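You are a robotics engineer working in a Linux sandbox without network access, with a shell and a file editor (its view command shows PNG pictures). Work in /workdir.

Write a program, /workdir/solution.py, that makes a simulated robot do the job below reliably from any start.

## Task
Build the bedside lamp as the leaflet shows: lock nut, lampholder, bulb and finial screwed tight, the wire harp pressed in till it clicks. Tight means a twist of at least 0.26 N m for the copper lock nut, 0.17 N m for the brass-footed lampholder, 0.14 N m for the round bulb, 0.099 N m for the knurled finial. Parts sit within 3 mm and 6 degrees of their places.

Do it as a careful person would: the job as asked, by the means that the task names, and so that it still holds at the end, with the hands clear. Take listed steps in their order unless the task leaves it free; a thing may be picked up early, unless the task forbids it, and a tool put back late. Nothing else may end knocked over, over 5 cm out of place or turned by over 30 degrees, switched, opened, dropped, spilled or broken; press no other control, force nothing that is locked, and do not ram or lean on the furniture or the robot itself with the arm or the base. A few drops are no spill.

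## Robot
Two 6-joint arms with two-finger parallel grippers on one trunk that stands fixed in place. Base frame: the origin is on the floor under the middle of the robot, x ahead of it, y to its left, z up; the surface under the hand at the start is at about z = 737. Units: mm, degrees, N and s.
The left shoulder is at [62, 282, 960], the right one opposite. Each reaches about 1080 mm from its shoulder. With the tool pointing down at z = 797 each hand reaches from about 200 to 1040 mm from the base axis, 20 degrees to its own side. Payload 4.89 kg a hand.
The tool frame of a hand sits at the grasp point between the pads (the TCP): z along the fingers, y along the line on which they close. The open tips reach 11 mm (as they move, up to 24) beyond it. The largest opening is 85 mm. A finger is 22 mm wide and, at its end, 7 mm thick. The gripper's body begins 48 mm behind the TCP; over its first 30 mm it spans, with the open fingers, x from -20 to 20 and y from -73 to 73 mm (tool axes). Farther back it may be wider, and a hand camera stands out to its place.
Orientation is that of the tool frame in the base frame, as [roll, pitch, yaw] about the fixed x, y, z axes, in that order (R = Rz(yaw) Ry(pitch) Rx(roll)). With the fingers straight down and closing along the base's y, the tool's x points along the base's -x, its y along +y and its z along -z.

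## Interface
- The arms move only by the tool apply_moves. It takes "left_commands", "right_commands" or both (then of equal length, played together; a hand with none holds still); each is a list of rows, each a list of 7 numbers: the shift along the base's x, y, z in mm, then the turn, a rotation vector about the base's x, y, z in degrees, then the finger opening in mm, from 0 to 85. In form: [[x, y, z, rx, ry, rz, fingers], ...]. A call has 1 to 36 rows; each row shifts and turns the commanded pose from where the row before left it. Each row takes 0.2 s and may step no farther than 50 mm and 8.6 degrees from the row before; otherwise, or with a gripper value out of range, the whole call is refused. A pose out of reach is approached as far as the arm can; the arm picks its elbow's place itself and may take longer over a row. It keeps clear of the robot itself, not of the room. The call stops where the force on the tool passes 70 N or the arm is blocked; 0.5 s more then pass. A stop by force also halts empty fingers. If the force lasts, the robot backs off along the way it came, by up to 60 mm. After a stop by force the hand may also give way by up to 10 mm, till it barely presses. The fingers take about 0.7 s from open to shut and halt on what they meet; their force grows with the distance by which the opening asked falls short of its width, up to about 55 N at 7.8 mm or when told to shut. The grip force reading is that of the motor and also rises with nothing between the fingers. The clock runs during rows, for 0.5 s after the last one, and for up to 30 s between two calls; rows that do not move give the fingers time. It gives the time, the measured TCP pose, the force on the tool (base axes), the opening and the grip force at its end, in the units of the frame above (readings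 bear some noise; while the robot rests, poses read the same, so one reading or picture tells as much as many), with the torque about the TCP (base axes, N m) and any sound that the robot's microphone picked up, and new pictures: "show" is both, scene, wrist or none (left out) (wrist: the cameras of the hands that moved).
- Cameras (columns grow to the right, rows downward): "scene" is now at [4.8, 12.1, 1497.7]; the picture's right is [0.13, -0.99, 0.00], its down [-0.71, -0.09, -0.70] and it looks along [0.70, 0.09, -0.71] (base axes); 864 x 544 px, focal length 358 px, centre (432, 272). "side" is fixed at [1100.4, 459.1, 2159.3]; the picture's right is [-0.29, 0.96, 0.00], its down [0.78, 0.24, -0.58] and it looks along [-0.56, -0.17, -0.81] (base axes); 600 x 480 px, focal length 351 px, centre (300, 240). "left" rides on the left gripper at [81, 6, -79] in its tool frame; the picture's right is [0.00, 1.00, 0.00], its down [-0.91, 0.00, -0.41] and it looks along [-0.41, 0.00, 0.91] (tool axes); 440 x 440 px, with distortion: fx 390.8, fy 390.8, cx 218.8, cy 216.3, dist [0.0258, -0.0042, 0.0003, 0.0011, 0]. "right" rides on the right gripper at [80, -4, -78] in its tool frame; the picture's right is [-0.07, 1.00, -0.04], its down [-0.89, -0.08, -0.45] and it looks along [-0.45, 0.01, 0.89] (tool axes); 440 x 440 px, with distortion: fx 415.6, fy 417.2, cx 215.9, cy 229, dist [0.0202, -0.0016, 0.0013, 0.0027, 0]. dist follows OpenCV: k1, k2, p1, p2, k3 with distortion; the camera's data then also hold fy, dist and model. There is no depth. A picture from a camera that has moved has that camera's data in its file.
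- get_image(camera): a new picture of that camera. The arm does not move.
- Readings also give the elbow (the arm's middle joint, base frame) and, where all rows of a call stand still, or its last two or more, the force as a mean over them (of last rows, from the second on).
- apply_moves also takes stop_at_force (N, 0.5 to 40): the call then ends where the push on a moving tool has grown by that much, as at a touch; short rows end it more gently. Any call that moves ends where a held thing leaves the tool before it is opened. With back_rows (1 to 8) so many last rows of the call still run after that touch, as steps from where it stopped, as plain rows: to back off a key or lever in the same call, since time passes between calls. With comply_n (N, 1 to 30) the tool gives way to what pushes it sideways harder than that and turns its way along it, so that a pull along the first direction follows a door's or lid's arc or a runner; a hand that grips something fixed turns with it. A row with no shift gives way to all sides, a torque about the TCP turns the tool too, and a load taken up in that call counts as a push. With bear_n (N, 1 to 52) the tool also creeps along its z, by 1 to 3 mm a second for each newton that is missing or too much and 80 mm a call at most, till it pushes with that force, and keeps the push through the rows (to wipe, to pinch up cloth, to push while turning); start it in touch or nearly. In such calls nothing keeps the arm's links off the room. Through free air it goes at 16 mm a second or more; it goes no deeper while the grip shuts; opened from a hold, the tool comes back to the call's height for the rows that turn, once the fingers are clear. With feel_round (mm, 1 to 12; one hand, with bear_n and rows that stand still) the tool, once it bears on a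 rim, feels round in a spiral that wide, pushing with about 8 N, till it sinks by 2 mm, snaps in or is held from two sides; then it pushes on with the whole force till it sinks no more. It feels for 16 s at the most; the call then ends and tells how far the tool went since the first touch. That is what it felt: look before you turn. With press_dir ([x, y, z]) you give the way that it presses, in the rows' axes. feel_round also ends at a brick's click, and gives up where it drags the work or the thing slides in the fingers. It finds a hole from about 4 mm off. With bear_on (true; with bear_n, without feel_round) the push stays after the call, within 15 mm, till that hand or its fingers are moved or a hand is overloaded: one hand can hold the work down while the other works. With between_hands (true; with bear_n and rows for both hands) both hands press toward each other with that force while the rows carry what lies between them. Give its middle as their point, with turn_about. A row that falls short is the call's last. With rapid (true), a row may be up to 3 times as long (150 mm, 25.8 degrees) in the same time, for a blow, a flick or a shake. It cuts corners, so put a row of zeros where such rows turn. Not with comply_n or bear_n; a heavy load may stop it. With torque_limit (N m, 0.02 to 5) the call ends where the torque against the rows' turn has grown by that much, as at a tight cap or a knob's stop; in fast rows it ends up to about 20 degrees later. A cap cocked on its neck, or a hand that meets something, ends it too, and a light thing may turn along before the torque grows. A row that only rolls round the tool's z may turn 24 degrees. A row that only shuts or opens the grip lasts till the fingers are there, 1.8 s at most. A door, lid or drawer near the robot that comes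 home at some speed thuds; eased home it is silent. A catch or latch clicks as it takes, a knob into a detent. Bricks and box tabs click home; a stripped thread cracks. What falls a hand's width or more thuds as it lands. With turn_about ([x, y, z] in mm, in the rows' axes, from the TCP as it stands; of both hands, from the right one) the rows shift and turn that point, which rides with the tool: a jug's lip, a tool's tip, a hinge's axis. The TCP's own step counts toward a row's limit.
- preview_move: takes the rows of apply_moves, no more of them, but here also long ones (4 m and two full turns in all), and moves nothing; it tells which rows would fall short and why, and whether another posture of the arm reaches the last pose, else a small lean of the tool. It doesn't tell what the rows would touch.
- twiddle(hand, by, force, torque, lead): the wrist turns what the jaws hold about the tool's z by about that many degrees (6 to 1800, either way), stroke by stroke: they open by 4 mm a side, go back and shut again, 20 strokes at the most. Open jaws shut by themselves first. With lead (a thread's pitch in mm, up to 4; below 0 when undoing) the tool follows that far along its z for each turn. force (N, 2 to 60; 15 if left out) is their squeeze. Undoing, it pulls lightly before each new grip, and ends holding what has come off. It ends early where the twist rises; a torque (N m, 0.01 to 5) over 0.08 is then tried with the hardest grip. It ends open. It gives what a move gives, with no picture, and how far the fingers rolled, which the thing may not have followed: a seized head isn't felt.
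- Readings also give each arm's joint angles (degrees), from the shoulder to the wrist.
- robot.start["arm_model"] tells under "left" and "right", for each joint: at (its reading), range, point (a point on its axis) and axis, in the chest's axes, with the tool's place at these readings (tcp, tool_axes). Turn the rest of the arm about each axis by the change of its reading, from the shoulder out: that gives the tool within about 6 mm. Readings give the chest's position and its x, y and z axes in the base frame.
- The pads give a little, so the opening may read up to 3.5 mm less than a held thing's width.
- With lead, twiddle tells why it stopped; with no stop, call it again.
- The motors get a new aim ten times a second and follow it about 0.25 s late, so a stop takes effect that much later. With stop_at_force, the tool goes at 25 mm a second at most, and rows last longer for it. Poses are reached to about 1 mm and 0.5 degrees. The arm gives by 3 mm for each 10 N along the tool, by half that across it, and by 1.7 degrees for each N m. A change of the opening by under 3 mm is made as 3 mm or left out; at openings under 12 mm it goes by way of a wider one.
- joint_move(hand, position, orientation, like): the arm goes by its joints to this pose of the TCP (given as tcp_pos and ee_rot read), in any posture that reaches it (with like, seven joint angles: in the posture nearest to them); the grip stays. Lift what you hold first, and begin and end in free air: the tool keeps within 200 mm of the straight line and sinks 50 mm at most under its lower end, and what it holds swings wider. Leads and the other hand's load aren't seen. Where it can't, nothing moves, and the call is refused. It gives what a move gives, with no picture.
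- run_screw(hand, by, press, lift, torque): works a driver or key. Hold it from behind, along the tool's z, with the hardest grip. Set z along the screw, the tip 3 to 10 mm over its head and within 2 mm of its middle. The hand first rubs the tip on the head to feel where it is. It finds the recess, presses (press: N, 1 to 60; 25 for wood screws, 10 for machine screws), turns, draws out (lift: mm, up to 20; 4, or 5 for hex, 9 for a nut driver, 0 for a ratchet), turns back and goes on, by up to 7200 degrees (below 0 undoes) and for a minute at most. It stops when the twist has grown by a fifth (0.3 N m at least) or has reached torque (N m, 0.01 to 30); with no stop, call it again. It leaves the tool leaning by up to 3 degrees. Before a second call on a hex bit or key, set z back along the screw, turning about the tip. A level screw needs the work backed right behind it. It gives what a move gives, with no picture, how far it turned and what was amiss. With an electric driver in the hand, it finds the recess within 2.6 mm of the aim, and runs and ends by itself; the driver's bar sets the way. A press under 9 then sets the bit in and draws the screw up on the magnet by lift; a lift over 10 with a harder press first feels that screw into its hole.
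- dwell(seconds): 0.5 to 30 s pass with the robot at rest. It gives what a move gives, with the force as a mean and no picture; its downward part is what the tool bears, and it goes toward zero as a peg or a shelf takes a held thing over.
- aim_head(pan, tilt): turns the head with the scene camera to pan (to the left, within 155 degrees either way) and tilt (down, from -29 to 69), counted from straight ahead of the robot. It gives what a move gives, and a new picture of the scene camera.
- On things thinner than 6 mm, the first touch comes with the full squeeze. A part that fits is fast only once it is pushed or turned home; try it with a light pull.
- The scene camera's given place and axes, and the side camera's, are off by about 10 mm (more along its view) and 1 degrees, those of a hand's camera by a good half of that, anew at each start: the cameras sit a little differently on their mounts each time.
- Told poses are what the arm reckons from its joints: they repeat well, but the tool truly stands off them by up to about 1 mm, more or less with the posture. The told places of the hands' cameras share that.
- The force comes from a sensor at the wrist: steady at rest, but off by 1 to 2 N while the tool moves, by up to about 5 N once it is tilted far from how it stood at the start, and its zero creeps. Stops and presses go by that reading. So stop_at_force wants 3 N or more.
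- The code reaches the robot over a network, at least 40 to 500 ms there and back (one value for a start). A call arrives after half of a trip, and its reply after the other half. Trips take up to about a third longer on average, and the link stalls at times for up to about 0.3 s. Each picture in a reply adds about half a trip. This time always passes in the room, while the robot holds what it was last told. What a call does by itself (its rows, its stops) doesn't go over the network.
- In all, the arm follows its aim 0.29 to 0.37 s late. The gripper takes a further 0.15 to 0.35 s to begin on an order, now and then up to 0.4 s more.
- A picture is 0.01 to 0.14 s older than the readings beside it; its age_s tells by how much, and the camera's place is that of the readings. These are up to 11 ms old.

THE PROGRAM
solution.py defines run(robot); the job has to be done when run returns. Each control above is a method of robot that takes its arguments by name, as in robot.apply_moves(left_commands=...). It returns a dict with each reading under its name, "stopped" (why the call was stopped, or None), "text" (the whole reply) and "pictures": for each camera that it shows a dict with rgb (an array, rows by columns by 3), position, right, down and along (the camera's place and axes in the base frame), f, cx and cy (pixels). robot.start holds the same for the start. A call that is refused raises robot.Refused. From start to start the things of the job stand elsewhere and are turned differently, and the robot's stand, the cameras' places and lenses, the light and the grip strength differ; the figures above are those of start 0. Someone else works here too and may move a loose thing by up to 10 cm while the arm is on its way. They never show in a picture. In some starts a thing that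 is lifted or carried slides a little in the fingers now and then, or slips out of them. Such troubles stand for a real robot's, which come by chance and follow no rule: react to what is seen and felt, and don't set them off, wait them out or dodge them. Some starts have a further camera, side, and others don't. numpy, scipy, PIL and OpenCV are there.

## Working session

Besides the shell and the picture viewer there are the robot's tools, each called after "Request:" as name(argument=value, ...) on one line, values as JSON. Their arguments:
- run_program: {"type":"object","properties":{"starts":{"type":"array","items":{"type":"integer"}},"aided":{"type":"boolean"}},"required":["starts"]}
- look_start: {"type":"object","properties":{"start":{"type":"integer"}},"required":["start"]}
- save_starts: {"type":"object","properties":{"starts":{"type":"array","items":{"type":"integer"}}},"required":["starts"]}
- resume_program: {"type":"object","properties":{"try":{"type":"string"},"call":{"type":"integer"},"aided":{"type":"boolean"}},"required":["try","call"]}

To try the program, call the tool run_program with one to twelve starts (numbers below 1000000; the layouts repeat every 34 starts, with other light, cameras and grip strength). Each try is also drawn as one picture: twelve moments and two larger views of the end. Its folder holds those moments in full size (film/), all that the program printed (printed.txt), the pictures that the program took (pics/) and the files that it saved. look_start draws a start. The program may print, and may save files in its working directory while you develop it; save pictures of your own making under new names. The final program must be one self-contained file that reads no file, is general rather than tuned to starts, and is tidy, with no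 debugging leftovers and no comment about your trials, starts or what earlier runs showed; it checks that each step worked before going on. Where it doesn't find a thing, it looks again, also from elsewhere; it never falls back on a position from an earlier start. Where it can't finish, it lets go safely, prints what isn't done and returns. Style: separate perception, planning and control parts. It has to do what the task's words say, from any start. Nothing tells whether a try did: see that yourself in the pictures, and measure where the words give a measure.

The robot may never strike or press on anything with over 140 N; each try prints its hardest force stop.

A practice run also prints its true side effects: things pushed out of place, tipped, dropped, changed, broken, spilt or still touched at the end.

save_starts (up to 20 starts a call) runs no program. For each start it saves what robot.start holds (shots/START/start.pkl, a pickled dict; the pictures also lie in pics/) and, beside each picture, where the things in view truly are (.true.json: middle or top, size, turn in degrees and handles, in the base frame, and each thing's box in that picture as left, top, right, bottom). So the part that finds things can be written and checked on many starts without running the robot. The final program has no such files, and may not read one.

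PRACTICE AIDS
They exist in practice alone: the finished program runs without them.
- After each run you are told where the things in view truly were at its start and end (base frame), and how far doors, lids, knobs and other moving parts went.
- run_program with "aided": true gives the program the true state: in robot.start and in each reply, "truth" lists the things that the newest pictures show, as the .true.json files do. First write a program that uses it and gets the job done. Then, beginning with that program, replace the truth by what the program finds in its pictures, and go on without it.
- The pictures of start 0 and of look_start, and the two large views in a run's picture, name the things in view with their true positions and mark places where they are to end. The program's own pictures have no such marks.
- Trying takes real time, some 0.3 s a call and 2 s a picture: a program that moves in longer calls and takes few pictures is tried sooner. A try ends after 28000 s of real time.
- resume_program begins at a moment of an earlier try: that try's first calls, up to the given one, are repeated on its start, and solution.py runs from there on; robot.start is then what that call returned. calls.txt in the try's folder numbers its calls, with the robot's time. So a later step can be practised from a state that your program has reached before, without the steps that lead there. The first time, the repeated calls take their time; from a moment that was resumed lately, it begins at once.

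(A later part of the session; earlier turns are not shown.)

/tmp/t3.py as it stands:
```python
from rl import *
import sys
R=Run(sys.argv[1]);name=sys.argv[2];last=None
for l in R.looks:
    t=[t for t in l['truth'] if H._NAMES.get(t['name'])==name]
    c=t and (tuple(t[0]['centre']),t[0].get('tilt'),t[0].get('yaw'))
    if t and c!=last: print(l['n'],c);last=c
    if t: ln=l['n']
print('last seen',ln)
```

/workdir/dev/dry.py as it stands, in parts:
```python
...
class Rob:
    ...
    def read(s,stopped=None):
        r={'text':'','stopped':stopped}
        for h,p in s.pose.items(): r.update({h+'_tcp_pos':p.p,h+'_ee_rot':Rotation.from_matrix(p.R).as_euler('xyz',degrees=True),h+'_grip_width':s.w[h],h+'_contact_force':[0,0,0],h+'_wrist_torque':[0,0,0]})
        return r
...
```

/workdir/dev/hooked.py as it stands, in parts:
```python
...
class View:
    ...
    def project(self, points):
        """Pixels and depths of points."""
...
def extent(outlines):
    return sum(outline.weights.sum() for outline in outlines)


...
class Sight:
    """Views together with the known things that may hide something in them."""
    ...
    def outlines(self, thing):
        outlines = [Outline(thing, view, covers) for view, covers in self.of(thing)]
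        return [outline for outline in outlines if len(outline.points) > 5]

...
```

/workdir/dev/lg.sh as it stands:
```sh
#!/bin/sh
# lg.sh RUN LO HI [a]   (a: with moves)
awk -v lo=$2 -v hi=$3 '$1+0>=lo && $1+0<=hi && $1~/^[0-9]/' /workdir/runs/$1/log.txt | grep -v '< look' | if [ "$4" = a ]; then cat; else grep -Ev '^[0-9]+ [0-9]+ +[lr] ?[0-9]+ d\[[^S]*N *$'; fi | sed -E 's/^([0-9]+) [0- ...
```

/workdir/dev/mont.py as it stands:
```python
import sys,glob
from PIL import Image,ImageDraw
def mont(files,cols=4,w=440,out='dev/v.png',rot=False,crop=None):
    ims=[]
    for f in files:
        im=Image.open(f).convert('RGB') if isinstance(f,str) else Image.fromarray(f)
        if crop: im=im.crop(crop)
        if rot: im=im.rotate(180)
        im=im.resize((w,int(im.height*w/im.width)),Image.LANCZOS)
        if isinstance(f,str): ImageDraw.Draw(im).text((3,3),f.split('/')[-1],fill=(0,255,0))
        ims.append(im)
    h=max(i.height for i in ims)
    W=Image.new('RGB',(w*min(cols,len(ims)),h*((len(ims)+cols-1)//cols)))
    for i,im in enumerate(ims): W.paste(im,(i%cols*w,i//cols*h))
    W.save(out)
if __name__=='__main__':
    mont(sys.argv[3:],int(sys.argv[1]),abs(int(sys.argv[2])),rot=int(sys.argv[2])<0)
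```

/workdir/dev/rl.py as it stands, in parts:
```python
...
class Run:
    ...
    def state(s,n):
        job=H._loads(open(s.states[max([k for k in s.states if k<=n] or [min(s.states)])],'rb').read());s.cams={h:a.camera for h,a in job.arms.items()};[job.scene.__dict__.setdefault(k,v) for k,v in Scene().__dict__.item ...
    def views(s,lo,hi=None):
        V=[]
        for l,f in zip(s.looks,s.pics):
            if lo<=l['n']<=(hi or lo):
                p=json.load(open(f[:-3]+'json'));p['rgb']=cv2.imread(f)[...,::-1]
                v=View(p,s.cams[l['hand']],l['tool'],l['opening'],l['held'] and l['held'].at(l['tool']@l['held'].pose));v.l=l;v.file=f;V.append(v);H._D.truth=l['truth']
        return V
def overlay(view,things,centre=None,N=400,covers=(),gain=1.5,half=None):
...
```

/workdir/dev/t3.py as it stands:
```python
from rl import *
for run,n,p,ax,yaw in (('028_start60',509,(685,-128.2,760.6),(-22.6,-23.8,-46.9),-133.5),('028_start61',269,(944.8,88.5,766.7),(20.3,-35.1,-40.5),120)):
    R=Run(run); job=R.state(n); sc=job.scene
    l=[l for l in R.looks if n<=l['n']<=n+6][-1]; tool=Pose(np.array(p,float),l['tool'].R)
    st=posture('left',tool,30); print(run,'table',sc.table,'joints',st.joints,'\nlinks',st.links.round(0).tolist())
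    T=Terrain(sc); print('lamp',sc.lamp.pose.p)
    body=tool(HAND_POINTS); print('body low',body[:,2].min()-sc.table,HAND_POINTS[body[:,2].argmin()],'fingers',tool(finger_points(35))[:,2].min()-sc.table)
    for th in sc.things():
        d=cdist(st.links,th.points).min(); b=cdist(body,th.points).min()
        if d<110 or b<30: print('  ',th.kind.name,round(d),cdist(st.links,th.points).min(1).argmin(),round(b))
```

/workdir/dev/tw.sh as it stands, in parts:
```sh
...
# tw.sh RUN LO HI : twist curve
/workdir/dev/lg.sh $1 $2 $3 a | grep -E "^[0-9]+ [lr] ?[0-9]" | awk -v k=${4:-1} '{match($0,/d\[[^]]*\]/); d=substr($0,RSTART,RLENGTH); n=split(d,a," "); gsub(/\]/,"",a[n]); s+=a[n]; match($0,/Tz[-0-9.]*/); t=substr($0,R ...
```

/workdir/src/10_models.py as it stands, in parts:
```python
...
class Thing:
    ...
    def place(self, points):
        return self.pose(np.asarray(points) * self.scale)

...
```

```bash
cd /workdir && W=150 dev/lg.sh 030_start59 700 785 a | grep -v "track\|locate_held\|< find " | sed 's/ g[0-9.]* / /; s/Tz[-0-9.]* //' | tail -62
```

```text
723 l 9 d[0 0 -8 0 0 0] stop4 -> [732.6 133.4 1043.4] F[-1.1 -1 -1.3] w5.3 69.9N STOP:row 6 (left touch
724 l 3 d[0 0 3 0 0 0] -> [732.5 133.3 1046.4] F[-1 -0.9 -3.5] w5.3 69.9N 
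725 l 2 d[-0.4 2.6 -1.2 -0.3 0 0.2] -> [732.2 136.1 1045.1] F[-2.1 -1.3 -2.5] w5.3 69.9N 
726 l 9 d[0 0 -8 0 0 0] stop4 -> [731.8 135.9 1043.4] F[-2 -1.2 -2.1] w5.3 69.9N STOP:row 6 (left touch
727 l 3 d[0 0 3 0 0 0] -> [731.8 136.1 1046.4] F[-1.2 -0.7 -3.5] w5.3 69.4N 
728 l 2 d[-1.2 1.3 -1.2 0.3 -0.2 -0.3] -> [731.3 137.2 1045.5] F[-1.1 -1.1 -3.2] w5.3 69.4N 
729 l 9 d[0 0 -8 0 0 0] stop4 -> [731.4 137.2 1043.5] F[-1.4 -1.2 -2.1] w5.3 69.8N STOP:row 5 (left touch
730 l 3 d[0 0 3 0 0 0] -> [731.3 137.2 1046.3] F[-1.6 -1 -2.6] w5.3 69.5N 
731 l 2 d[-2.8 0 -1.3 0.1 0 0] -> [728.5 137.1 1045.2] F[-2.1 -0.7 -2.9] w5.3 69.5N 
732 l 9 d[0 0 -8 0 0 0] stop4 -> [728.2 137.1 1043.3] F[-1.2 -0.8 -1.5] w5.3 70.0N STOP:row 5 (left touch
733 l 3 d[0 0 3 0 0 0] -> [728 137 1046.4] F[-0.1 -0.3 -2.2] w5.3 69.8N 
734 l 2 d[-1.2 -1.1 -1.1 0 0.1 0.1] -> [727.1 136.1 1045.2] F[-1.4 -0.5 -2.9] w5.3 70.2N 
735 l 9 d[0 0 -8 0 0 0] stop4 -> [727 136.3 1043.4] F[-0.8 -1.5 -2.1] w5.3 69.7N STOP:row 5 (left touch
736 l 3 d[0 0 3 0 0 0] -> [726.8 136.2 1046.5] F[-2.1 -0.6 -3.4] w5.3 69.2N 
737 l 2 d[-0.6 -2.1 -1.2 0.1 0.1 0] -> [727.1 133.9 1045.3] F[-1.7 -0.9 -2.7] w5.3 69.8N 
738 l 9 d[0 0 -8 0 0 0] stop4 -> [727 134.4 1043.5] F[-1.7 -1.2 -1.4] w5.3 69.5N STOP:row 6 (left touch
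739 l 3 d[0 0 3 0 0 0] -> [726.8 134.2 1046.3] F[-1.4 -0.7 -2.7] w5.3 69.8N 
740 l 2 d[0 -2.1 -1.3 0.1 0.1 0.1] -> [727.1 132.4 1044.6] F[-1.2 -0.8 -2.3] w5.3 69.9N 
741 l 9 d[0 0 -8 0 0 0] stop4 -> [726.5 132.7 1043.7] F[-1.6 -1.3 -1.2] w5.3 69.8N STOP:row 6 (left touch
742 l 3 d[0 0 3 0 0 0] -> [726.6 131.8 1046.6] F[-1.4 -0.7 -2.3] w5.3 69.6N 
743 l 2 d[2.1 -1.6 -1.5 -0.3 -0.2 -0.5] -> [728.6 130.5 1044.8] F[-1.2 -0.6 -2.4] w5.3 69.7N 
744 l 9 d[0 0 -8 0 0 0] stop4 -> [728.6 130.5 1043.2] F[-1.8 -0.8 -1.6] w5.3 69.6N STOP:row 5 (left touch
745 l 3 d[0 0 3 0 0 0] -> [728.4 130.6 1046.3] F[-1.2 -0.9 -3.7] w5.3 70.0N 
746 l 2 d[2 0.6 -1 -0.3 -0.1 0.1] -> [730.4 130.6 1045] F[-1.6 -0.1 -3.1] w5.3 69.5N 
747 l 9 d[0 0 -8 0 0 0] stop4 -> [730.5 130.7 1037.5] F[-0.8 -0.6 -3] w5.3 69.7N 
747 < enter at [0.7 -4 -4.7]
747 > press_till_click 
748 l 3 d[0 0 -1.4 0 0 0] -> [730.8 130.6 1035.9] F[-1 -0.6 -2.5] w5.3 69.9N 
749 l 3 d[0 0 -1.4 0 0 0] -> [730.7 130.6 1034.8] F[-1.4 -0.6 -2.6] w5.3 69.9N 
750 l 3 d[0 0 -1.4 0 0 0] -> [730.6 130.6 1033.2] F[-0.8 -0.8 -2.4] w5.3 70.0N 
751 l 3 d[0 0 -1.4 0 0 0] -> [730.5 130.9 1032.1] F[-1.7 -0.8 -3.1] w5.3 69.6N 
752 l 3 d[0 0 -1.4 0 0 0] -> [730.5 130.7 1031] F[-1.8 -1.5 0.3] w5.3 69.8N 
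753 l 3 d[0 0 -1.4 0 0 0] -> [730.1 130.7 1030.8] F[-2.7 -1.4 2.8] w5.3 69.7N 
754 l 3 d[0 -0.3 -0.9 0 0 0] -> [730.1 130.7 1030.3] F[-3.4 -1.5 4.8] w5.3 69.4N 
755 l 3 d[-0.1 -0.3 -0.9 0 0 0] -> [729.7 130.5 1030.1] F[-3.7 -1.9 6.1] w5.3 69.7N 
756 l 3 d[-0.1 -0.3 -0.9 0 0 0] -> [729.6 130.2 1030] F[-4 -2.1 8.4] w5.3 69.4N 
757 l 3 d[-0.1 -0.4 -0.9 0 0 0] -> [729.3 129.6 1029.7] F[-4.7 -2.7 11.1] w5.3 70.1N 
758 l 3 d[-0.2 -0.4 -0.9 0 0 0] -> [728.9 129.1 1029.6] F[-4.5 -2.6 10.8] w5.3 69.6N 
759 l 3 d[-0.2 -0.4 -0.9 0 0 0] -> [728.3 128.6 1028.8] F[-4.9 -2.6 12.2] w5.3 69.7N 
760 l 3 d[-0.2 -0.4 -0.9 0 0 0] -> [728.3 127.9 1028.9] F[-4.8 -2.8 12.8] w5.3 69.5N 
761 l 3 d[-0.2 -0.4 -0.9 0 0 0] -> [727.4 126.9 1028.6] F[-5.2 -2.8 14.2] w5.3 69.4N 
762 l 3 d[-0.2 -0.4 -0.9 0 0 0] -> [727.1 126.9 1028.4] F[-5.6 -3.7 16.8] w5.3 70.0N 
763 l 3 d[-0.2 -0.6 -1 0 0 0] -> [726.8 125.8 1027.8] F[-6.4 -4.2 18.5] w5.3 70.3N 
764 l 3 d[-0.3 -0.6 -1 0 0 0] -> [726.4 125.3 1027.7] F[-6.6 -4.4 19.1] w5.3 70.1N 
765 l 3 d[-0.3 -0.6 -1 0 0 0] -> [726.1 124.7 1027.5] F[-6.5 -4.6 21.6] w5.3 70.1N 
766 l 3 d[-0.3 -0.7 -1 0 0 0] -> [725.4 123.5 1026.6] F[-7.2 -4.5 21.3] w5.3 70.1N 
767 l 3 d[-0.4 -0.6 -1 0 0 0] -> [725.5 122.5 1026.5] F[-7.1 -5 23.1] w5.3 70.2N 
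768 l 3 d[-0.4 -0.7 -1 0 0 0] -> [725.2 122.7 1026.3] F[-3.5 -5.8 25.9] w5.3 70.0N 
769 l 4 d[-0.7 -0.2 5 0 0 0] -> [727.4 123.6 1019.1] F[-1.5 -0.8 -2.7] w0.0 57.7N STOP:row 4 (left held thing left the tool; the com
769 !!SNAG in press_till_click stopped in row 4 (left hand): the held thing left the tool; the commanded pose is now the measured one
769 > put_back 
770 l 3 d[0 0 0 0 0 0] -> [727.3 123.6 1019.1] F[-1.5 -1.1 -2.9] w0.0 58.7N 
771 l 1 d[0 0 0 0 0 0] -> [727.3 123.6 1019.1] F[-1.5 -0.8 -2.9] w16.1 0.1N 
771 > sweep 
772 l25 d[-247.4 336.4 70.9 50.7 -33.5 -113.4] -> [480 459.8 1089.8] F[0 -0.5 0] w16.1 0.0N 
773 r16 d[185 495 -40.3 -1.5 8.8 20] -> [665.1 35.6 1049.8] F[-0.1 -0.1 -0.5] w85.2 0.0N 
775 r 7 d[25 -145 0 -0.1 1 -30] -> [689.7 -109.9 1050] F[0 0.1 -0.7] w85.2 0.0N 
777 r 7 d[0 -150 0 0 0 20] -> [690 -259.8 1050.3] F[0.9 0 0.2] w85.2 0.1N 
779 r 7 d[135 0 0 2.2 -9.8 5] -> [825 -259.8 1049.9] F[0.2 0.2 -0.1] w85.2 0.0N 
781 r 7 d[-15 150 0 0 0 -25] -> [810.1 -109.4 1049.7] F[0.4 -1 0.3] w85.2 0.2N 
783 r 7 d[-55 130 0 0.1 -3 25] -> [754.9 20.4 1050] F[0.6 -0.4 -0.3] w85.2 0.0N 
785 r 9 d[35 -225 0 10.9 -18.8 30] -> [789.6 -205 1049.9] F[0.7 -0.7 -0.3] w85.2 0.0N 
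```

```bash
cd /workdir && W=170 dev/lg.sh 030_start59 667 712 | grep -v "track\|< find " | sed 's/ g[0-9.]* / /; s/Tz[-0-9.]* //' | head -24; python3 - <<'E'
import re,glob
for f in sorted(glob.glob('/workdir/runs/0[23]*/log.txt')):
    L=open(f).read().splitlines()
    for i,l in enumerate(L):
        if '> press_till_click' in l and '< enter' in L[i-1]:
            tk=[m for m in L[:i] if '> take' in m][-1]
            lean=re.search(r'lean(\d+)',tk).group(1);held=re.search(r'held\[(\S+)',tk).group(1)
            ent=re.search(r'at \[(.*)\]',L[i-1]).group(1).split()
            z0=float(re.search(r'-> \[([^\]]*)\]',L[i-2]).group(1).split()[2]);seq=[]
            for m in L[i+1:]:
                g=re.search(r'-> \[([^\]]*)\] F\[([^\]]*)\]',m)
                if not g: break
                seq.append((z0-float(g.group(1).split()[2])-float(ent[2]),float(g.group(2).split()[2])))
                if 'snap' in m:break
            if f[14:17]>='028':print(f[14:-8],'lean',lean,held,' '.join(f'{d:.1f}/{F:.0f}' for d,F in seq[-5:]),'snap' in m)
E
```

```text
667 !!SNAG in put_on test drop
667 > put_back 
669 > build =========== harp
676 > sight_saddle 
683 < locate_lamp 0.61 moved[0.1 -0.1 0.1] foot mid[736.6 118.2 868.2] tilt0.0 dir24 ERR[-0.4 -0.8 41.2] Ttilt0 Tyaw108.0
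683 < turn_to_saddle 23.6 -> 23.8 true [-156.0]
683 < plan_part left harp tool [654.7 -71.3 767.4] ax[14.8 -0.1 -55.3] yaw179.7 lean72 cost59 held[-124.3 -0 60] goal None
683 > take left harp tool [654.7 -71.3 767.4] ax[14.8 -0.1 -55.3] yaw179.7 lean72 cost59 held[-124.3 -0 60]
687 < sight_resting harp mid[725.5 -72.3 745.4] tilt86.5 dir179 ERR[-2.5 -0.3 1.4] Ttilt86 Tyaw-90.0
691 > put_on 
696 < locate_held backing 0.00 moved[0 0 0] turned[0 0 0]
696 < sight_load harp mid[677.8 147.5 1086.8] tilt0.3 dir24 ERR[-1.2 0.5 1.8] Ttilt0 Tyaw25.0
699 < locate_held backing 0.00 moved[0 0 0] turned[0 0 0]
699 < sight_load harp mid[736.1 118.5 977.3] tilt0.3 dir24 ERR[-0.9 0.5 1.3] Ttilt0 Tyaw25.0
699 > enter [736.6 118.2 905.3] ax[0 0 57.3] yaw23.8
702 l 9 d[0 0 -8 0 0 0] stop4 -> [729.7 134.8 1043.2] F[-1.4 -0.8 -1.5] w5.3 69.7N STOP:row 5 (left touch
705 l 9 d[0 0 -8 0 0 0] stop4 -> [731.3 133.8 1042.9] F[-1.8 -0.4 -2.3] w5.3 69.4N STOP:row 6 (left touch
708 l 9 d[0 0 -8 0 0 0] stop4 -> [730.1 135.7 1042.9] F[-0.9 -1.3 -2.2] w5.3 69.3N STOP:row 6 (left touch
711 l 9 d[0 0 -8 0 0 0] stop4 -> [728.6 135.4 1043.2] F[-1.3 -1 -2.1] w5.3 69.9N STOP:row 6 (left touch
028_start47 lean 41 77.6 7.6/-0 8.8/0 9.6/0 10.1/2 10.9/3 True
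028_start48 lean 41 81.6 10.4/-1 11.1/0 11.3/3 11.4/4 12.4/6 True
028_start60 lean 41 84.6 11.2/7 11.9/7 12.0/9 12.0/10 12.4/12 True
028_start61 lean 41 78.9 10.6/3 11.0/6 11.0/7 11.1/9 11.8/9 True
028_start62 lean 31 63 10.7/1 10.7/5 10.8/6 10.9/9 11.9/14 True
028_start63 lean 41 83.2 8.6/-2 9.7/-1 11.0/-1 11.2/2 11.9/1 True
028_start64 lean 41 77.1 9.6/3 9.7/5 9.9/6 10.0/8 11.2/10 True
029_start59 lean 73 -125.2 15.0/20 15.1/23 15.3/25 15.3/25 15.2/16 False
029_start65 lean 41 83.5 11.6/1 11.8/4 11.9/6 12.1/8 12.8/8 True
029_start66 lean 6 11.5 8.1/0 10.3/-0 11.4/1 11.9/4 12.7/4 True
029_start67 lean 41 77.4 8.0/-1 8.8/-1 9.1/2 9.2/4 10.1/4 True
029_start68 lean 41 84.8 11.8/2 12.2/4 12.4/6 12.5/8 13.4/8 True
029_start69 lean 41 81 10.5/6 10.4/8 10.4/10 10.5/11 11.6/13 True
029_start70 lean 41 77.2 10.5/5 10.6/7 10.7/9 10.8/9 11.8/10 True
029_start72 lean 41 78.6 10.3/-0 10.8/1 10.9/4 10.9/5 12.1/5 True
030_start42 lean 41 80.1 10.8/5 10.9/8 11.0/10 11.1/11 11.9/12 True
030_start59 lean 72 -124.3 14.7/22 15.6/21 15.7/23 15.9/26 23.1/-3 False
030_start67 lean 41 77 10.1/0 10.3/4 10.4/5 10.4/6 11.3/9 True
030_start73 lean 41 78.9 7.6/-0 8.6/-0 10.1/1 10.4/4 11.3/4 True
030_start74 lean 1 1.6 9.4/0 9.8/2 9.9/4 10.2/8 11.1/8 True
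030_start75 lean 14 31.8 7.9/0 8.2/2 8.4/4 8.4/6 9.5/8 True
030_start76 lean 41 80 8.8/-2 9.7/-0 9.9/3 10.0/4 11.2/5 True
030_start77 lean 41 77.3 6.1/-0 8.3/-0 9.4/-0 9.9/2 11.2/3 True
```

```bash
cd /workdir && grep -A26 "TEST forced pop" runs/028_start47/log.txt | sed -E 's/^([0-9]+) [0-9]+ +/\1 /; s/ g[0-9.]* / /; s/Tz[-0-9.]* //' | cut -c1-120; python3 - <<'E'
import re,glob
o=[]
for f in sorted(glob.glob('/workdir/runs/0[23]*/log.txt')):
    L=open(f).read().splitlines()
    for i,l in enumerate(L):
        if '> press_till_click' in l and '< enter' in L[i-1]:
            j=max(k for k in range(i) if '> enter' in L[k])
            o.append(f"{f[14:17]}_{f[23:-8]}:{sum('stop' in m for m in L[j:i])}")
print(' '.join(o))
E
```

```text
703 TEST forced pop
704 l 3 d[0 0 1 0 0 0] -> [666.5 159.9 1038.4] F[-0.3 0.1 -2.7] w16.4 33.8N 
705 l 3 d[0 0 1 0 0 0] -> [666.6 159.9 1038.5] F[-0.6 -0.2 -5.5] w16.4 34.0N 
706 l 3 d[-0.2 -0.1 -2.3 0 0 0] -> [666.3 159.8 1038.4] F[0.9 0.3 -0.1] w16.4 34.4N 
706 < resists_pull True (0.2s)
706 < start_thread None (0.2s)
707 l 1 d[0 0 0 0 0 0] -> [666.4 159.8 1038.4] F[0.4 0 0.4] w27.3 0.0N 
708 l 7 d[0 0 45 0 0 0] -> [665.6 159.6 1083.1] F[0.6 0.1 0] w27.3 0.1N 
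709 < look left (0.0s)
709 < find_on_lamp 0.37 over seat 6.5 finial mid[666.5 159.7 1032.8] tilt0.1 dir25 ERR[0.5 -0.3 1.8] Ttilt0 Tyaw-121.0 (
709 > screw_home 
710 l 1 d[0 0 0 0 0 0] -> [665.6 159.6 1083.1] F[0.4 0.1 -0.1] w47.2 0.0N 
711 l 6 d[0.4 -0.2 -2.5 0.7 -0.4 -16.9] -> [666.6 159.5 1080.6] F[0.6 0.2 0.1] w47.2 0.0N 
712 < look left (0.0s)
713 l 6 d[0 0 0 0 0 120] -> [666.7 159.4 1080.7] F[0.9 0.4 0.4] w47.2 0.0N 
714 l 3 d[0 0 0 0 0 0] -> [666.7 159.3 1080.7] F[0.6 0.8 0.3] w47.2 0.2N 
715 < look left (0.0s)
716 l 6 d[0 0 0 0 0 120] -> [666.6 159.3 1080.6] F[0.4 0.5 0.6] w47.2 0.2N 
717 l 3 d[0 0 0 0 0 0] -> [666.6 159.2 1080.6] F[0.5 0.5 0.3] w47.2 0.1N 
718 < look left (0.0s)
718 < track foot backing 0.50 hue 0.65 moved[-0.1 -0 0.5] turned[0 0 0] (0.6s)
718 < locate_lamp 0.50 moved[-0.1 -0 0.5] foot mid[667.1 159.4 893.7] tilt0.0 dir25 ERR[1.1 -1.6 64.7] Ttilt0 Tyaw171.0 
718 < centre_on_lamp moved[0.3 -0 0.3] finial mid[666.8 159.7 1033.1] tilt0.0 dir0 ERR[0.8 -0.3 2.1] Ttilt0 Tyaw-121.0 (
719 l 1 d[0 0 0 0 0 0] -> [666.6 159.2 1080.5] F[0.2 0.5 0.3] w27.3 0.0N 
720 l 2 d[0.3 0 0.3 0 0 0.1] -> [666.6 159.2 1080.5] F[0.2 0.6 0] w27.3 0.0N 
721 l12 d[0 0 -35 -0.3 0.1 0] stop4 -> [666.6 159.3 1046.2] F[0.6 -0.2 0.5] w27.3 0.2N 
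722 l 2 d[0 0 0 0.3 -0.1 0] -> [666.6 159.3 1046.2] F[0.6 -0.1 0.6] w27.3 0.1N 
022_43:1 023_44:1 023_46:1 023_55:1 025_45:1 025_49:1 025_50:1 025_51:1 025_52:1 026_47:1 026_48:1 026_51:1 026_53:1 026_54:1 026_56:1 026_57:1 026_58:5 026_59:1 028_47:1 028_48:1 028_60:3 028_61:1 028_62:1 028_63:1 028_64:2 029_59:6 029_65:2 029_66:1 029_67:5 029_68:1 029_69:1 029_70:1 029_72:1 030_42:1 030_59:16 030_67:1 030_73:1 030_74:1 030_75:1 030_76:4 030_77:1
```

```bash
cd /workdir && grep -B4 -A20 "heard.*pop" runs/028_start47/log.txt | sed -E 's/^([0-9]+) [0-9]+ +/\1 /; s/ g[0-9.]* / /' | cut -c1-125 | head -27
```

```text
671 l 5 d[-4.6 -41.7 -0.5 0 -0.4 0] -> [665.6 159.6 1069.9] F[0.6 0.7 0.4] Tz0.00 w16.8 36.2N 
671 > start_thread 
672 l 5 d[0 0 -19.1 0 0 0] -> [665.1 159.4 1050.8] F[0.2 0.1 0.6] Tz-0.01 w16.8 36.4N 
673 l 3 d[0 0 0 0 0 0] -> [665.1 159.4 1050.9] F[0.3 0.4 0.6] Tz-0.01 w16.8 36.4N 
674 l14 d[0 0 -12 0 0 0] stop4 -> [665.2 159.5 1045.9] F[0.4 0.3 1.2] Tz-0.01 w16.8 35.9N STOP:row 10 (left force on the tool
675 l 3 d[0 0 -0.8 0 0 0] -> [665.3 159.5 1045.9] F[1.1 0.2 3] Tz-0.01 w16.8 36.3N 
676 l 4 d[0.2 0.7 -0.1 0 0 -25] -> [665.6 160.2 1045.6] F[1.3 0.6 3.4] Tz0.00 w16.8 36.4N 
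677 l 3 d[0.2 0 -0.1 0 0 0] -> [665.6 160.2 1045.6] F[1.4 0.5 3.3] Tz-0.01 w16.8 36.3N 
678 l 4 d[0.5 0.6 -0.1 0 0 -25] -> [666.3 160.5 1045.6] F[0.4 0.3 3.4] Tz0.02 w16.8 36.7N 
679 l 3 d[0 0 -0.1 0 0 0] -> [666.3 160.5 1045.6] F[0.3 0.1 3.6] Tz0.02 w16.8 36.2N 
680 l 4 d[0.7 0.3 -0.1 0 0 -25] -> [666.7 160.4 1045.6] F[-0.6 0.2 3.1] Tz0.00 w16.8 36.4N 
681 l 3 d[-0.2 0 -0.2 0 0 0] -> [666.7 160.3 1045.6] F[-0.6 0.1 3.5] Tz-0.01 w16.8 36.7N 
682 l 4 d[0.8 0 -0.1 0 0 -25] -> [666.7 161 1045.2] F[-0.1 0 2.9] Tz-0.01 w16.8 36.2N 
682 > resists_pull 
682 > press_till_click 
683 l 3 d[0 0 -1.7 0 0 0] -> [666.7 160.7 1045.2] F[-1.2 -0.7 7.1] Tz-0.01 w16.8 36.9N 
684 l 3 d[-0.2 -0.1 -1.7 0 0 0] -> [666.5 160.5 1045.1] F[-0.8 -0.1 8.9] Tz-0.02 w16.8 36.8N 
685 l 3 d[-0.1 -0.1 -1.7 0 0 0] -> [666.5 160.5 1045.2] F[-0.6 0 12.9] Tz-0.02 w16.8 36.2N 
686 l 3 d[-0.1 0 -1.7 0 0 0] -> [666.6 160.3 1045.2] F[-0.9 0.4 17] Tz-0.02 w16.8 36.2N 
687 l 3 d[-0.1 0 -1.7 0 0 0] -> [666.4 160.8 1045.1] F[-1.6 -0.8 19.3] Tz-0.01 w16.8 36.5N 
688 l 3 d[-0.2 -0.1 -1.7 0 0 0] -> [666.6 160.4 1045.1] F[-1.7 -0.2 23.2] Tz-0.02 w16.8 36.7N 
689 l 3 d[-0.2 -0.1 -1.7 0 0 0] -> [666.8 159.8 1045.2] F[-1.8 -0.2 27] Tz-0.02 w16.8 37.2N 
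690 l 3 d[-0.2 -0.1 -1.7 0 0 0] -> [666.6 160.1 1045.2] F[-0.3 -0.5 28.9] Tz-0.01 w16.8 36.3N 
691 l 3 d[-0.1 -0.1 -1.7 0 0 0] -> [666.8 159.7 1044.3] F[0.7 0.3 31.4] Tz-0.04 w16.8 36.1N 
692 l 3 d[0 0 -1.7 0 0 0] -> [666.7 160.2 1042.1] F[0.2 -0.1 31.3] Tz-0.03 w16.8 36.0N 
```

```bash
cd /workdir && dev/py /tmp/t3.py 026_start59 harp | tail -5; W=170 dev/lg.sh 026_start59 1280 1330 | grep "find_on_lamp\|enter\|sight_load\|turn_to\|locate_lamp" | head; dev/py /tmp/t3.py 030_start59 harp | tail -4
```

```text
1286 ((784.0, 105.0, 1083.0), 0, -167.0)
1288 ((702.0, 86.0, 1083.0), 0, -167.0)
1291 ((738.0, 116.0, 975.0), 2, -165.0)
1302 ((742.0, 124.0, 953.0), 10, -167.0)
last seen 1553
1288 < sight_load harp mid[701.7 89.2 1085.5] tilt1.4 dir-160 ERR[-0.3 3.2 2.5] Ttilt0 Tyaw-167.0
1291 < sight_load harp mid[737.9 119.4 977.4] tilt0.3 dir-156 ERR[-0.1 3.4 2.4] Ttilt2 Tyaw-165.0
1291 < locate_lamp 0.49 moved[0.7 0.8 2.1] foot mid[738 119.9 869.6] tilt0.0 dir23 ERR[-0 -0.1 42.6] Ttilt0 Tyaw107.0
1292 > enter [738 119.9 906.7] ax[0 0 57.3] yaw-157.1
1294 < enter at [-0.5 0.2 -4.9]
1306 < locate_lamp 0.48 moved[-0.6 -1 -1.7] foot mid[737.4 118.9 867.9] tilt0.0 dir23 ERR[-0.6 -1.1 40.9] Ttilt0 Tyaw107.0
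1306 < turn_to_saddle 22.9 -> 23.1 true [-157.0]
1306 < find_on_lamp None
1784 ((775.0, 87.0, 950.0), 10, 97.0)
1923 ((781.0, 89.0, 950.0), 9, 106.0)
1925 ((774.0, 87.0, 950.0), 10, 97.0)
last seen 1953
```

```bash
cd /workdir && cat > /tmp/t7.py <<'E'
from rl import *
R=Run('030_start59');job=R.state(669);sc=job.scene
V=R.views(771,923)
b=sc.block
best=sorted(V,key=lambda v:-extent(Sight([v]).outlines(b)))[:1]
top=sc.lamp.place(Z*215)
def shows(v):
    px,d=v.project(np.array([top,top+Z*60,top-Z*50]));return v.shows(px).all()
L=[v for v in V if shows(v)];print([v.l['n'] for v in L])
mont([overlay(v,[],centre=b.middle+Z*15,half=85) for v in best]+[overlay(v,[],centre=top,half=100) for v in L[:2]],3,400)
E
dev/py /tmp/t7.py
```

```text
[784, 788, 790, 794, 804, 808, 810, 812, 814, 816, 818, 835, 839, 841, 844, 854, 858, 860]
```

View /workdir/dev/v.png

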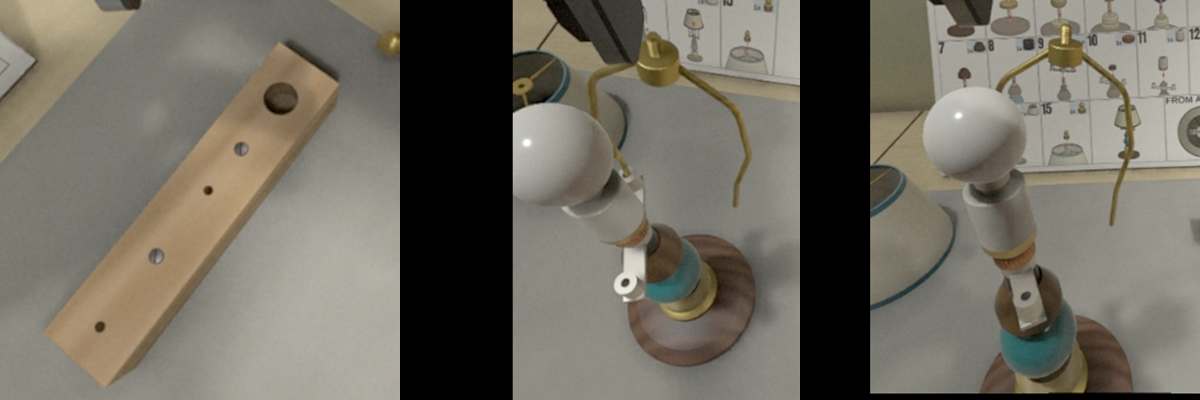

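```bash
cd /workdir && sed -n '/^def plan_harp_aside/,/^def plan_site/p;/^def plan_sightings/,/^def neighbours/p' src/30_planning.py | head -100; grep -n "waiting_arm" src/*.py | cut -c1-140; sed -n '/^class View/,/def _slopes/p' src/20_perception.py
```

```text
def plan_harp_aside(scene, harp, thing):
    """How one hand can hold the harp out of the way while the other fetches a part from beside it.

    Gives the harp's move and the part's, or None.
    """
    without = copy.copy(scene)
    without.swap(harp, None)
    terrain = Terrain(without)
    for hand in sorted(SIDES, key=lambda name: length(thing.middle - shoulder(name))):
        helper = other_hand(hand)
        without.waiting_arm = None
        if not plan_grasps(without, thing, [hand]):
            continue
        spots = sorted(free_spots(without, terrain, helper, 10, 20), key=lambda spot: -SIDES[helper] * spot[1])
        for grasp in plan_grasps(scene, harp, [helper])[:2]:
            for _, goal in plan_set_down(terrain, [spot + Z * 6 for spot in spots[:6]], grasp, harp.pose.R)[:12:3]:
                without.waiting_arm = posture(helper, grasp.tool_for(goal), slack=5)
                waiting = copy.copy(without)
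                waiting.swap(None, harp.at(goal))
                move = plan_shifting(waiting, plan_grasps(waiting, thing, [hand]))
                if move:
                    return Move(grasp, goal), move
    return None


def neighbours(scene, thing):
    """The parts that may be in the way of a hand that takes this one, the nearest first."""
    gaps = [(length(other.middle - thing.middle) - other.reach, other) for other in scene.loose if other is not thing]
    return [other for gap, other in sorted(gaps, key=first) if gap < 110]


def shut_in(scene, step):
    """The parts that a hand could hardly take any more once this step's part is on the lamp."""
    def cut_off(thing):
        grasps = plan_grasps(after, thing)
        if length(level(thing.middle - scene.lamp.pose.p)) < 190:
            return sum(not grasp.nudges for grasp in grasps) < 3
        return not grasps and plan_grasps(scene, thing)

    if step.seat < SADDLE_SEAT:
        return []
    after = copy.copy(scene)
    axes = scene.lamp.pose.R if scene.lamp.kind.period else turn(Z * saddle_heading(scene))
    after.lamp, after.loose = scene.lamp_with(step.kind, step.seat, axes), []
    return [thing for thing in scene.loose if thing.kind.name not in (step.kind.name, 'harp') and cut_off(thing)]


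def plan_site(scene):
def plan_sightings(scene, grasp, part):
    """Two poses, to either side, from which the hand that holds the part over the lamp sees the lamp's top."""
    top = scene.lamp.place(Z * scene.lamp.shape.height)
    over = grasp.tool_for(Pose(top + Z * 25, part.pose.R))
    ahead, aside = heading(tool_yaw(over)), heading(tool_yaw(over) + 90)
    poses = []
    for side in (-1, 1):
        options = [(angle_between(pose.inverse(top) - HAND_CAMERA, HAND_GAZE) - 0.6 * across + 0.1 * abs(along), pose)
                   for across, along in itertools.product((42, 25, 0), (-25, 0, 25, 50))
                   for pose in [over.shifted(aside * side * across + ahead * along)]
                   if posture(grasp.hand, pose) and posture(grasp.hand, pose.shifted(Z * 15))]
        poses.append(min(options, key=first, default=(0, over))[1])
    return poses


def plan_looks(scene, target, distance, tilts, count):
    """Viewpoints of one hand on a target that lie well apart, as (hand, poses)."""
    terrain, hand = Terrain(scene), nearer_hand(target)
    chosen = []
    for more, tilt, yaw in itertools.product((0, 30, 70, 140), tilts, (0, -35, 35, -70, 70, -110, 110, -145, 145)):
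        axes = tool_axes(bearing(target - shoulder(hand)) + yaw, tilt)
        pose = Pose(target - axes @ (HAND_CAMERA + (distance + more) * HAND_GAZE), axes)
        stance = pose.p[2] > scene.table + 110 and posture(hand, pose)
        apart = all(length(pose(HAND_CAMERA) - other(HAND_CAMERA)) > 70 for other in chosen)
        if stance and apart and len(chosen) < count and terrain.clearance(stance, WIDE_OPEN) > terrain.ROOMY:
            chosen.append(pose)
    return hand, chosen


def survey_poses(hand, height):
    """Two rows of poses that look down on the hand's half of the table, then three that look across it."""
    side = SIDES[hand]
    rows = [(680, 50, -20, -9), (690, 195, 10, -10), (690, 345, -10, -10),
            (825, 345, -15, 0), (810, 195, 10, 0), (770, 65, -15, 3),
            (790, 290, -45, 25), (715, 40, 0, 30), (740, -30, 32, 18)]
    poses = []
    for x, y, yaw, tilt in rows:
        pose = Pose((x + 15 * side * (y < 100), 85 + side * y, height), tool_axes(side * yaw, tilt))
        poses += [nearer for back in range(0, 120, 15) for nearer in [pose.shifted(-X * back)] if posture(hand, nearer)][:1]
    return poses


def search_spots(scene):
    """Spots all over the kit's part of the bench."""
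    lines = [np.linspace(low + 70, high - 100, count) for (low, high), count in zip(OWN_BENCH.T, (3, 5))]
    return scene.bench([(x, y, 0) for y in lines[1] for x in lines[0]])
src/20_perception.py:695:        self.waiting_arm = None  # posture of an arm that holds something aside
src/30_planning.py:43:        self.table, self.waiting_arm = scene.table, scene.waiting_arm
src/30_planning.py:99:        if not grade or (self.waiting_arm and gap_between(above.spheres, self.waiting_arm.spheres) < 50):
src/30_planning.py:306:        waiting = terrain.waiting_arm or posture(other, parking(other))
src/30_planning.py:480:        without.waiting_arm = None
src/30_planning.py:486:                without.waiting_arm = posture(helper, grasp.tool_for(goal), slack=5)
class View:
    """One picture of a hand camera, with the maps that models are compared with."""

    DARK = 8.0  # grey levels added before ratios are taken, so that noise in the dark counts little

    def __init__(self, picture, camera, tool, opening, load=None):
        self.camera, self.tool = camera, tool
        self.rgb = np.ascontiguousarray(picture['rgb'])
        self.size = np.array(self.rgb.shape[1::-1])
        self.told = Pose(picture['position'], Rotation.from_matrix(
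            np.c_[picture['right'], picture['down'], picture['along']]).as_matrix())
        self.focal = np.array([picture['f'], picture.get('fy', picture['f'])])
        self.centre = np.array([picture['cx'], picture['cy']])
        self.distortion = np.array(picture.get('dist', np.zeros(5)), float)
        self.slopes = self._slopes()
        self.clear = self._beside_fingers(opening)
        self.covers = [Cover(load, self)] if load else []

    @property
    def pose(self):
        return self.told @ self.camera.mount

    @property
    def colour(self):
        return np.log(cv2.GaussianBlur(self.rgb.astype('f'), (0, 0), 1.0) + self.DARK)

    def from_tool(self):
        """The same view in the frame of its hand, for a look at what that carries."""
        view = copy.copy(self)
        view.told, view.tool, view.covers = self.tool.inverse @ self.told, Pose(), []
        return view

    def _slopes(self):
```

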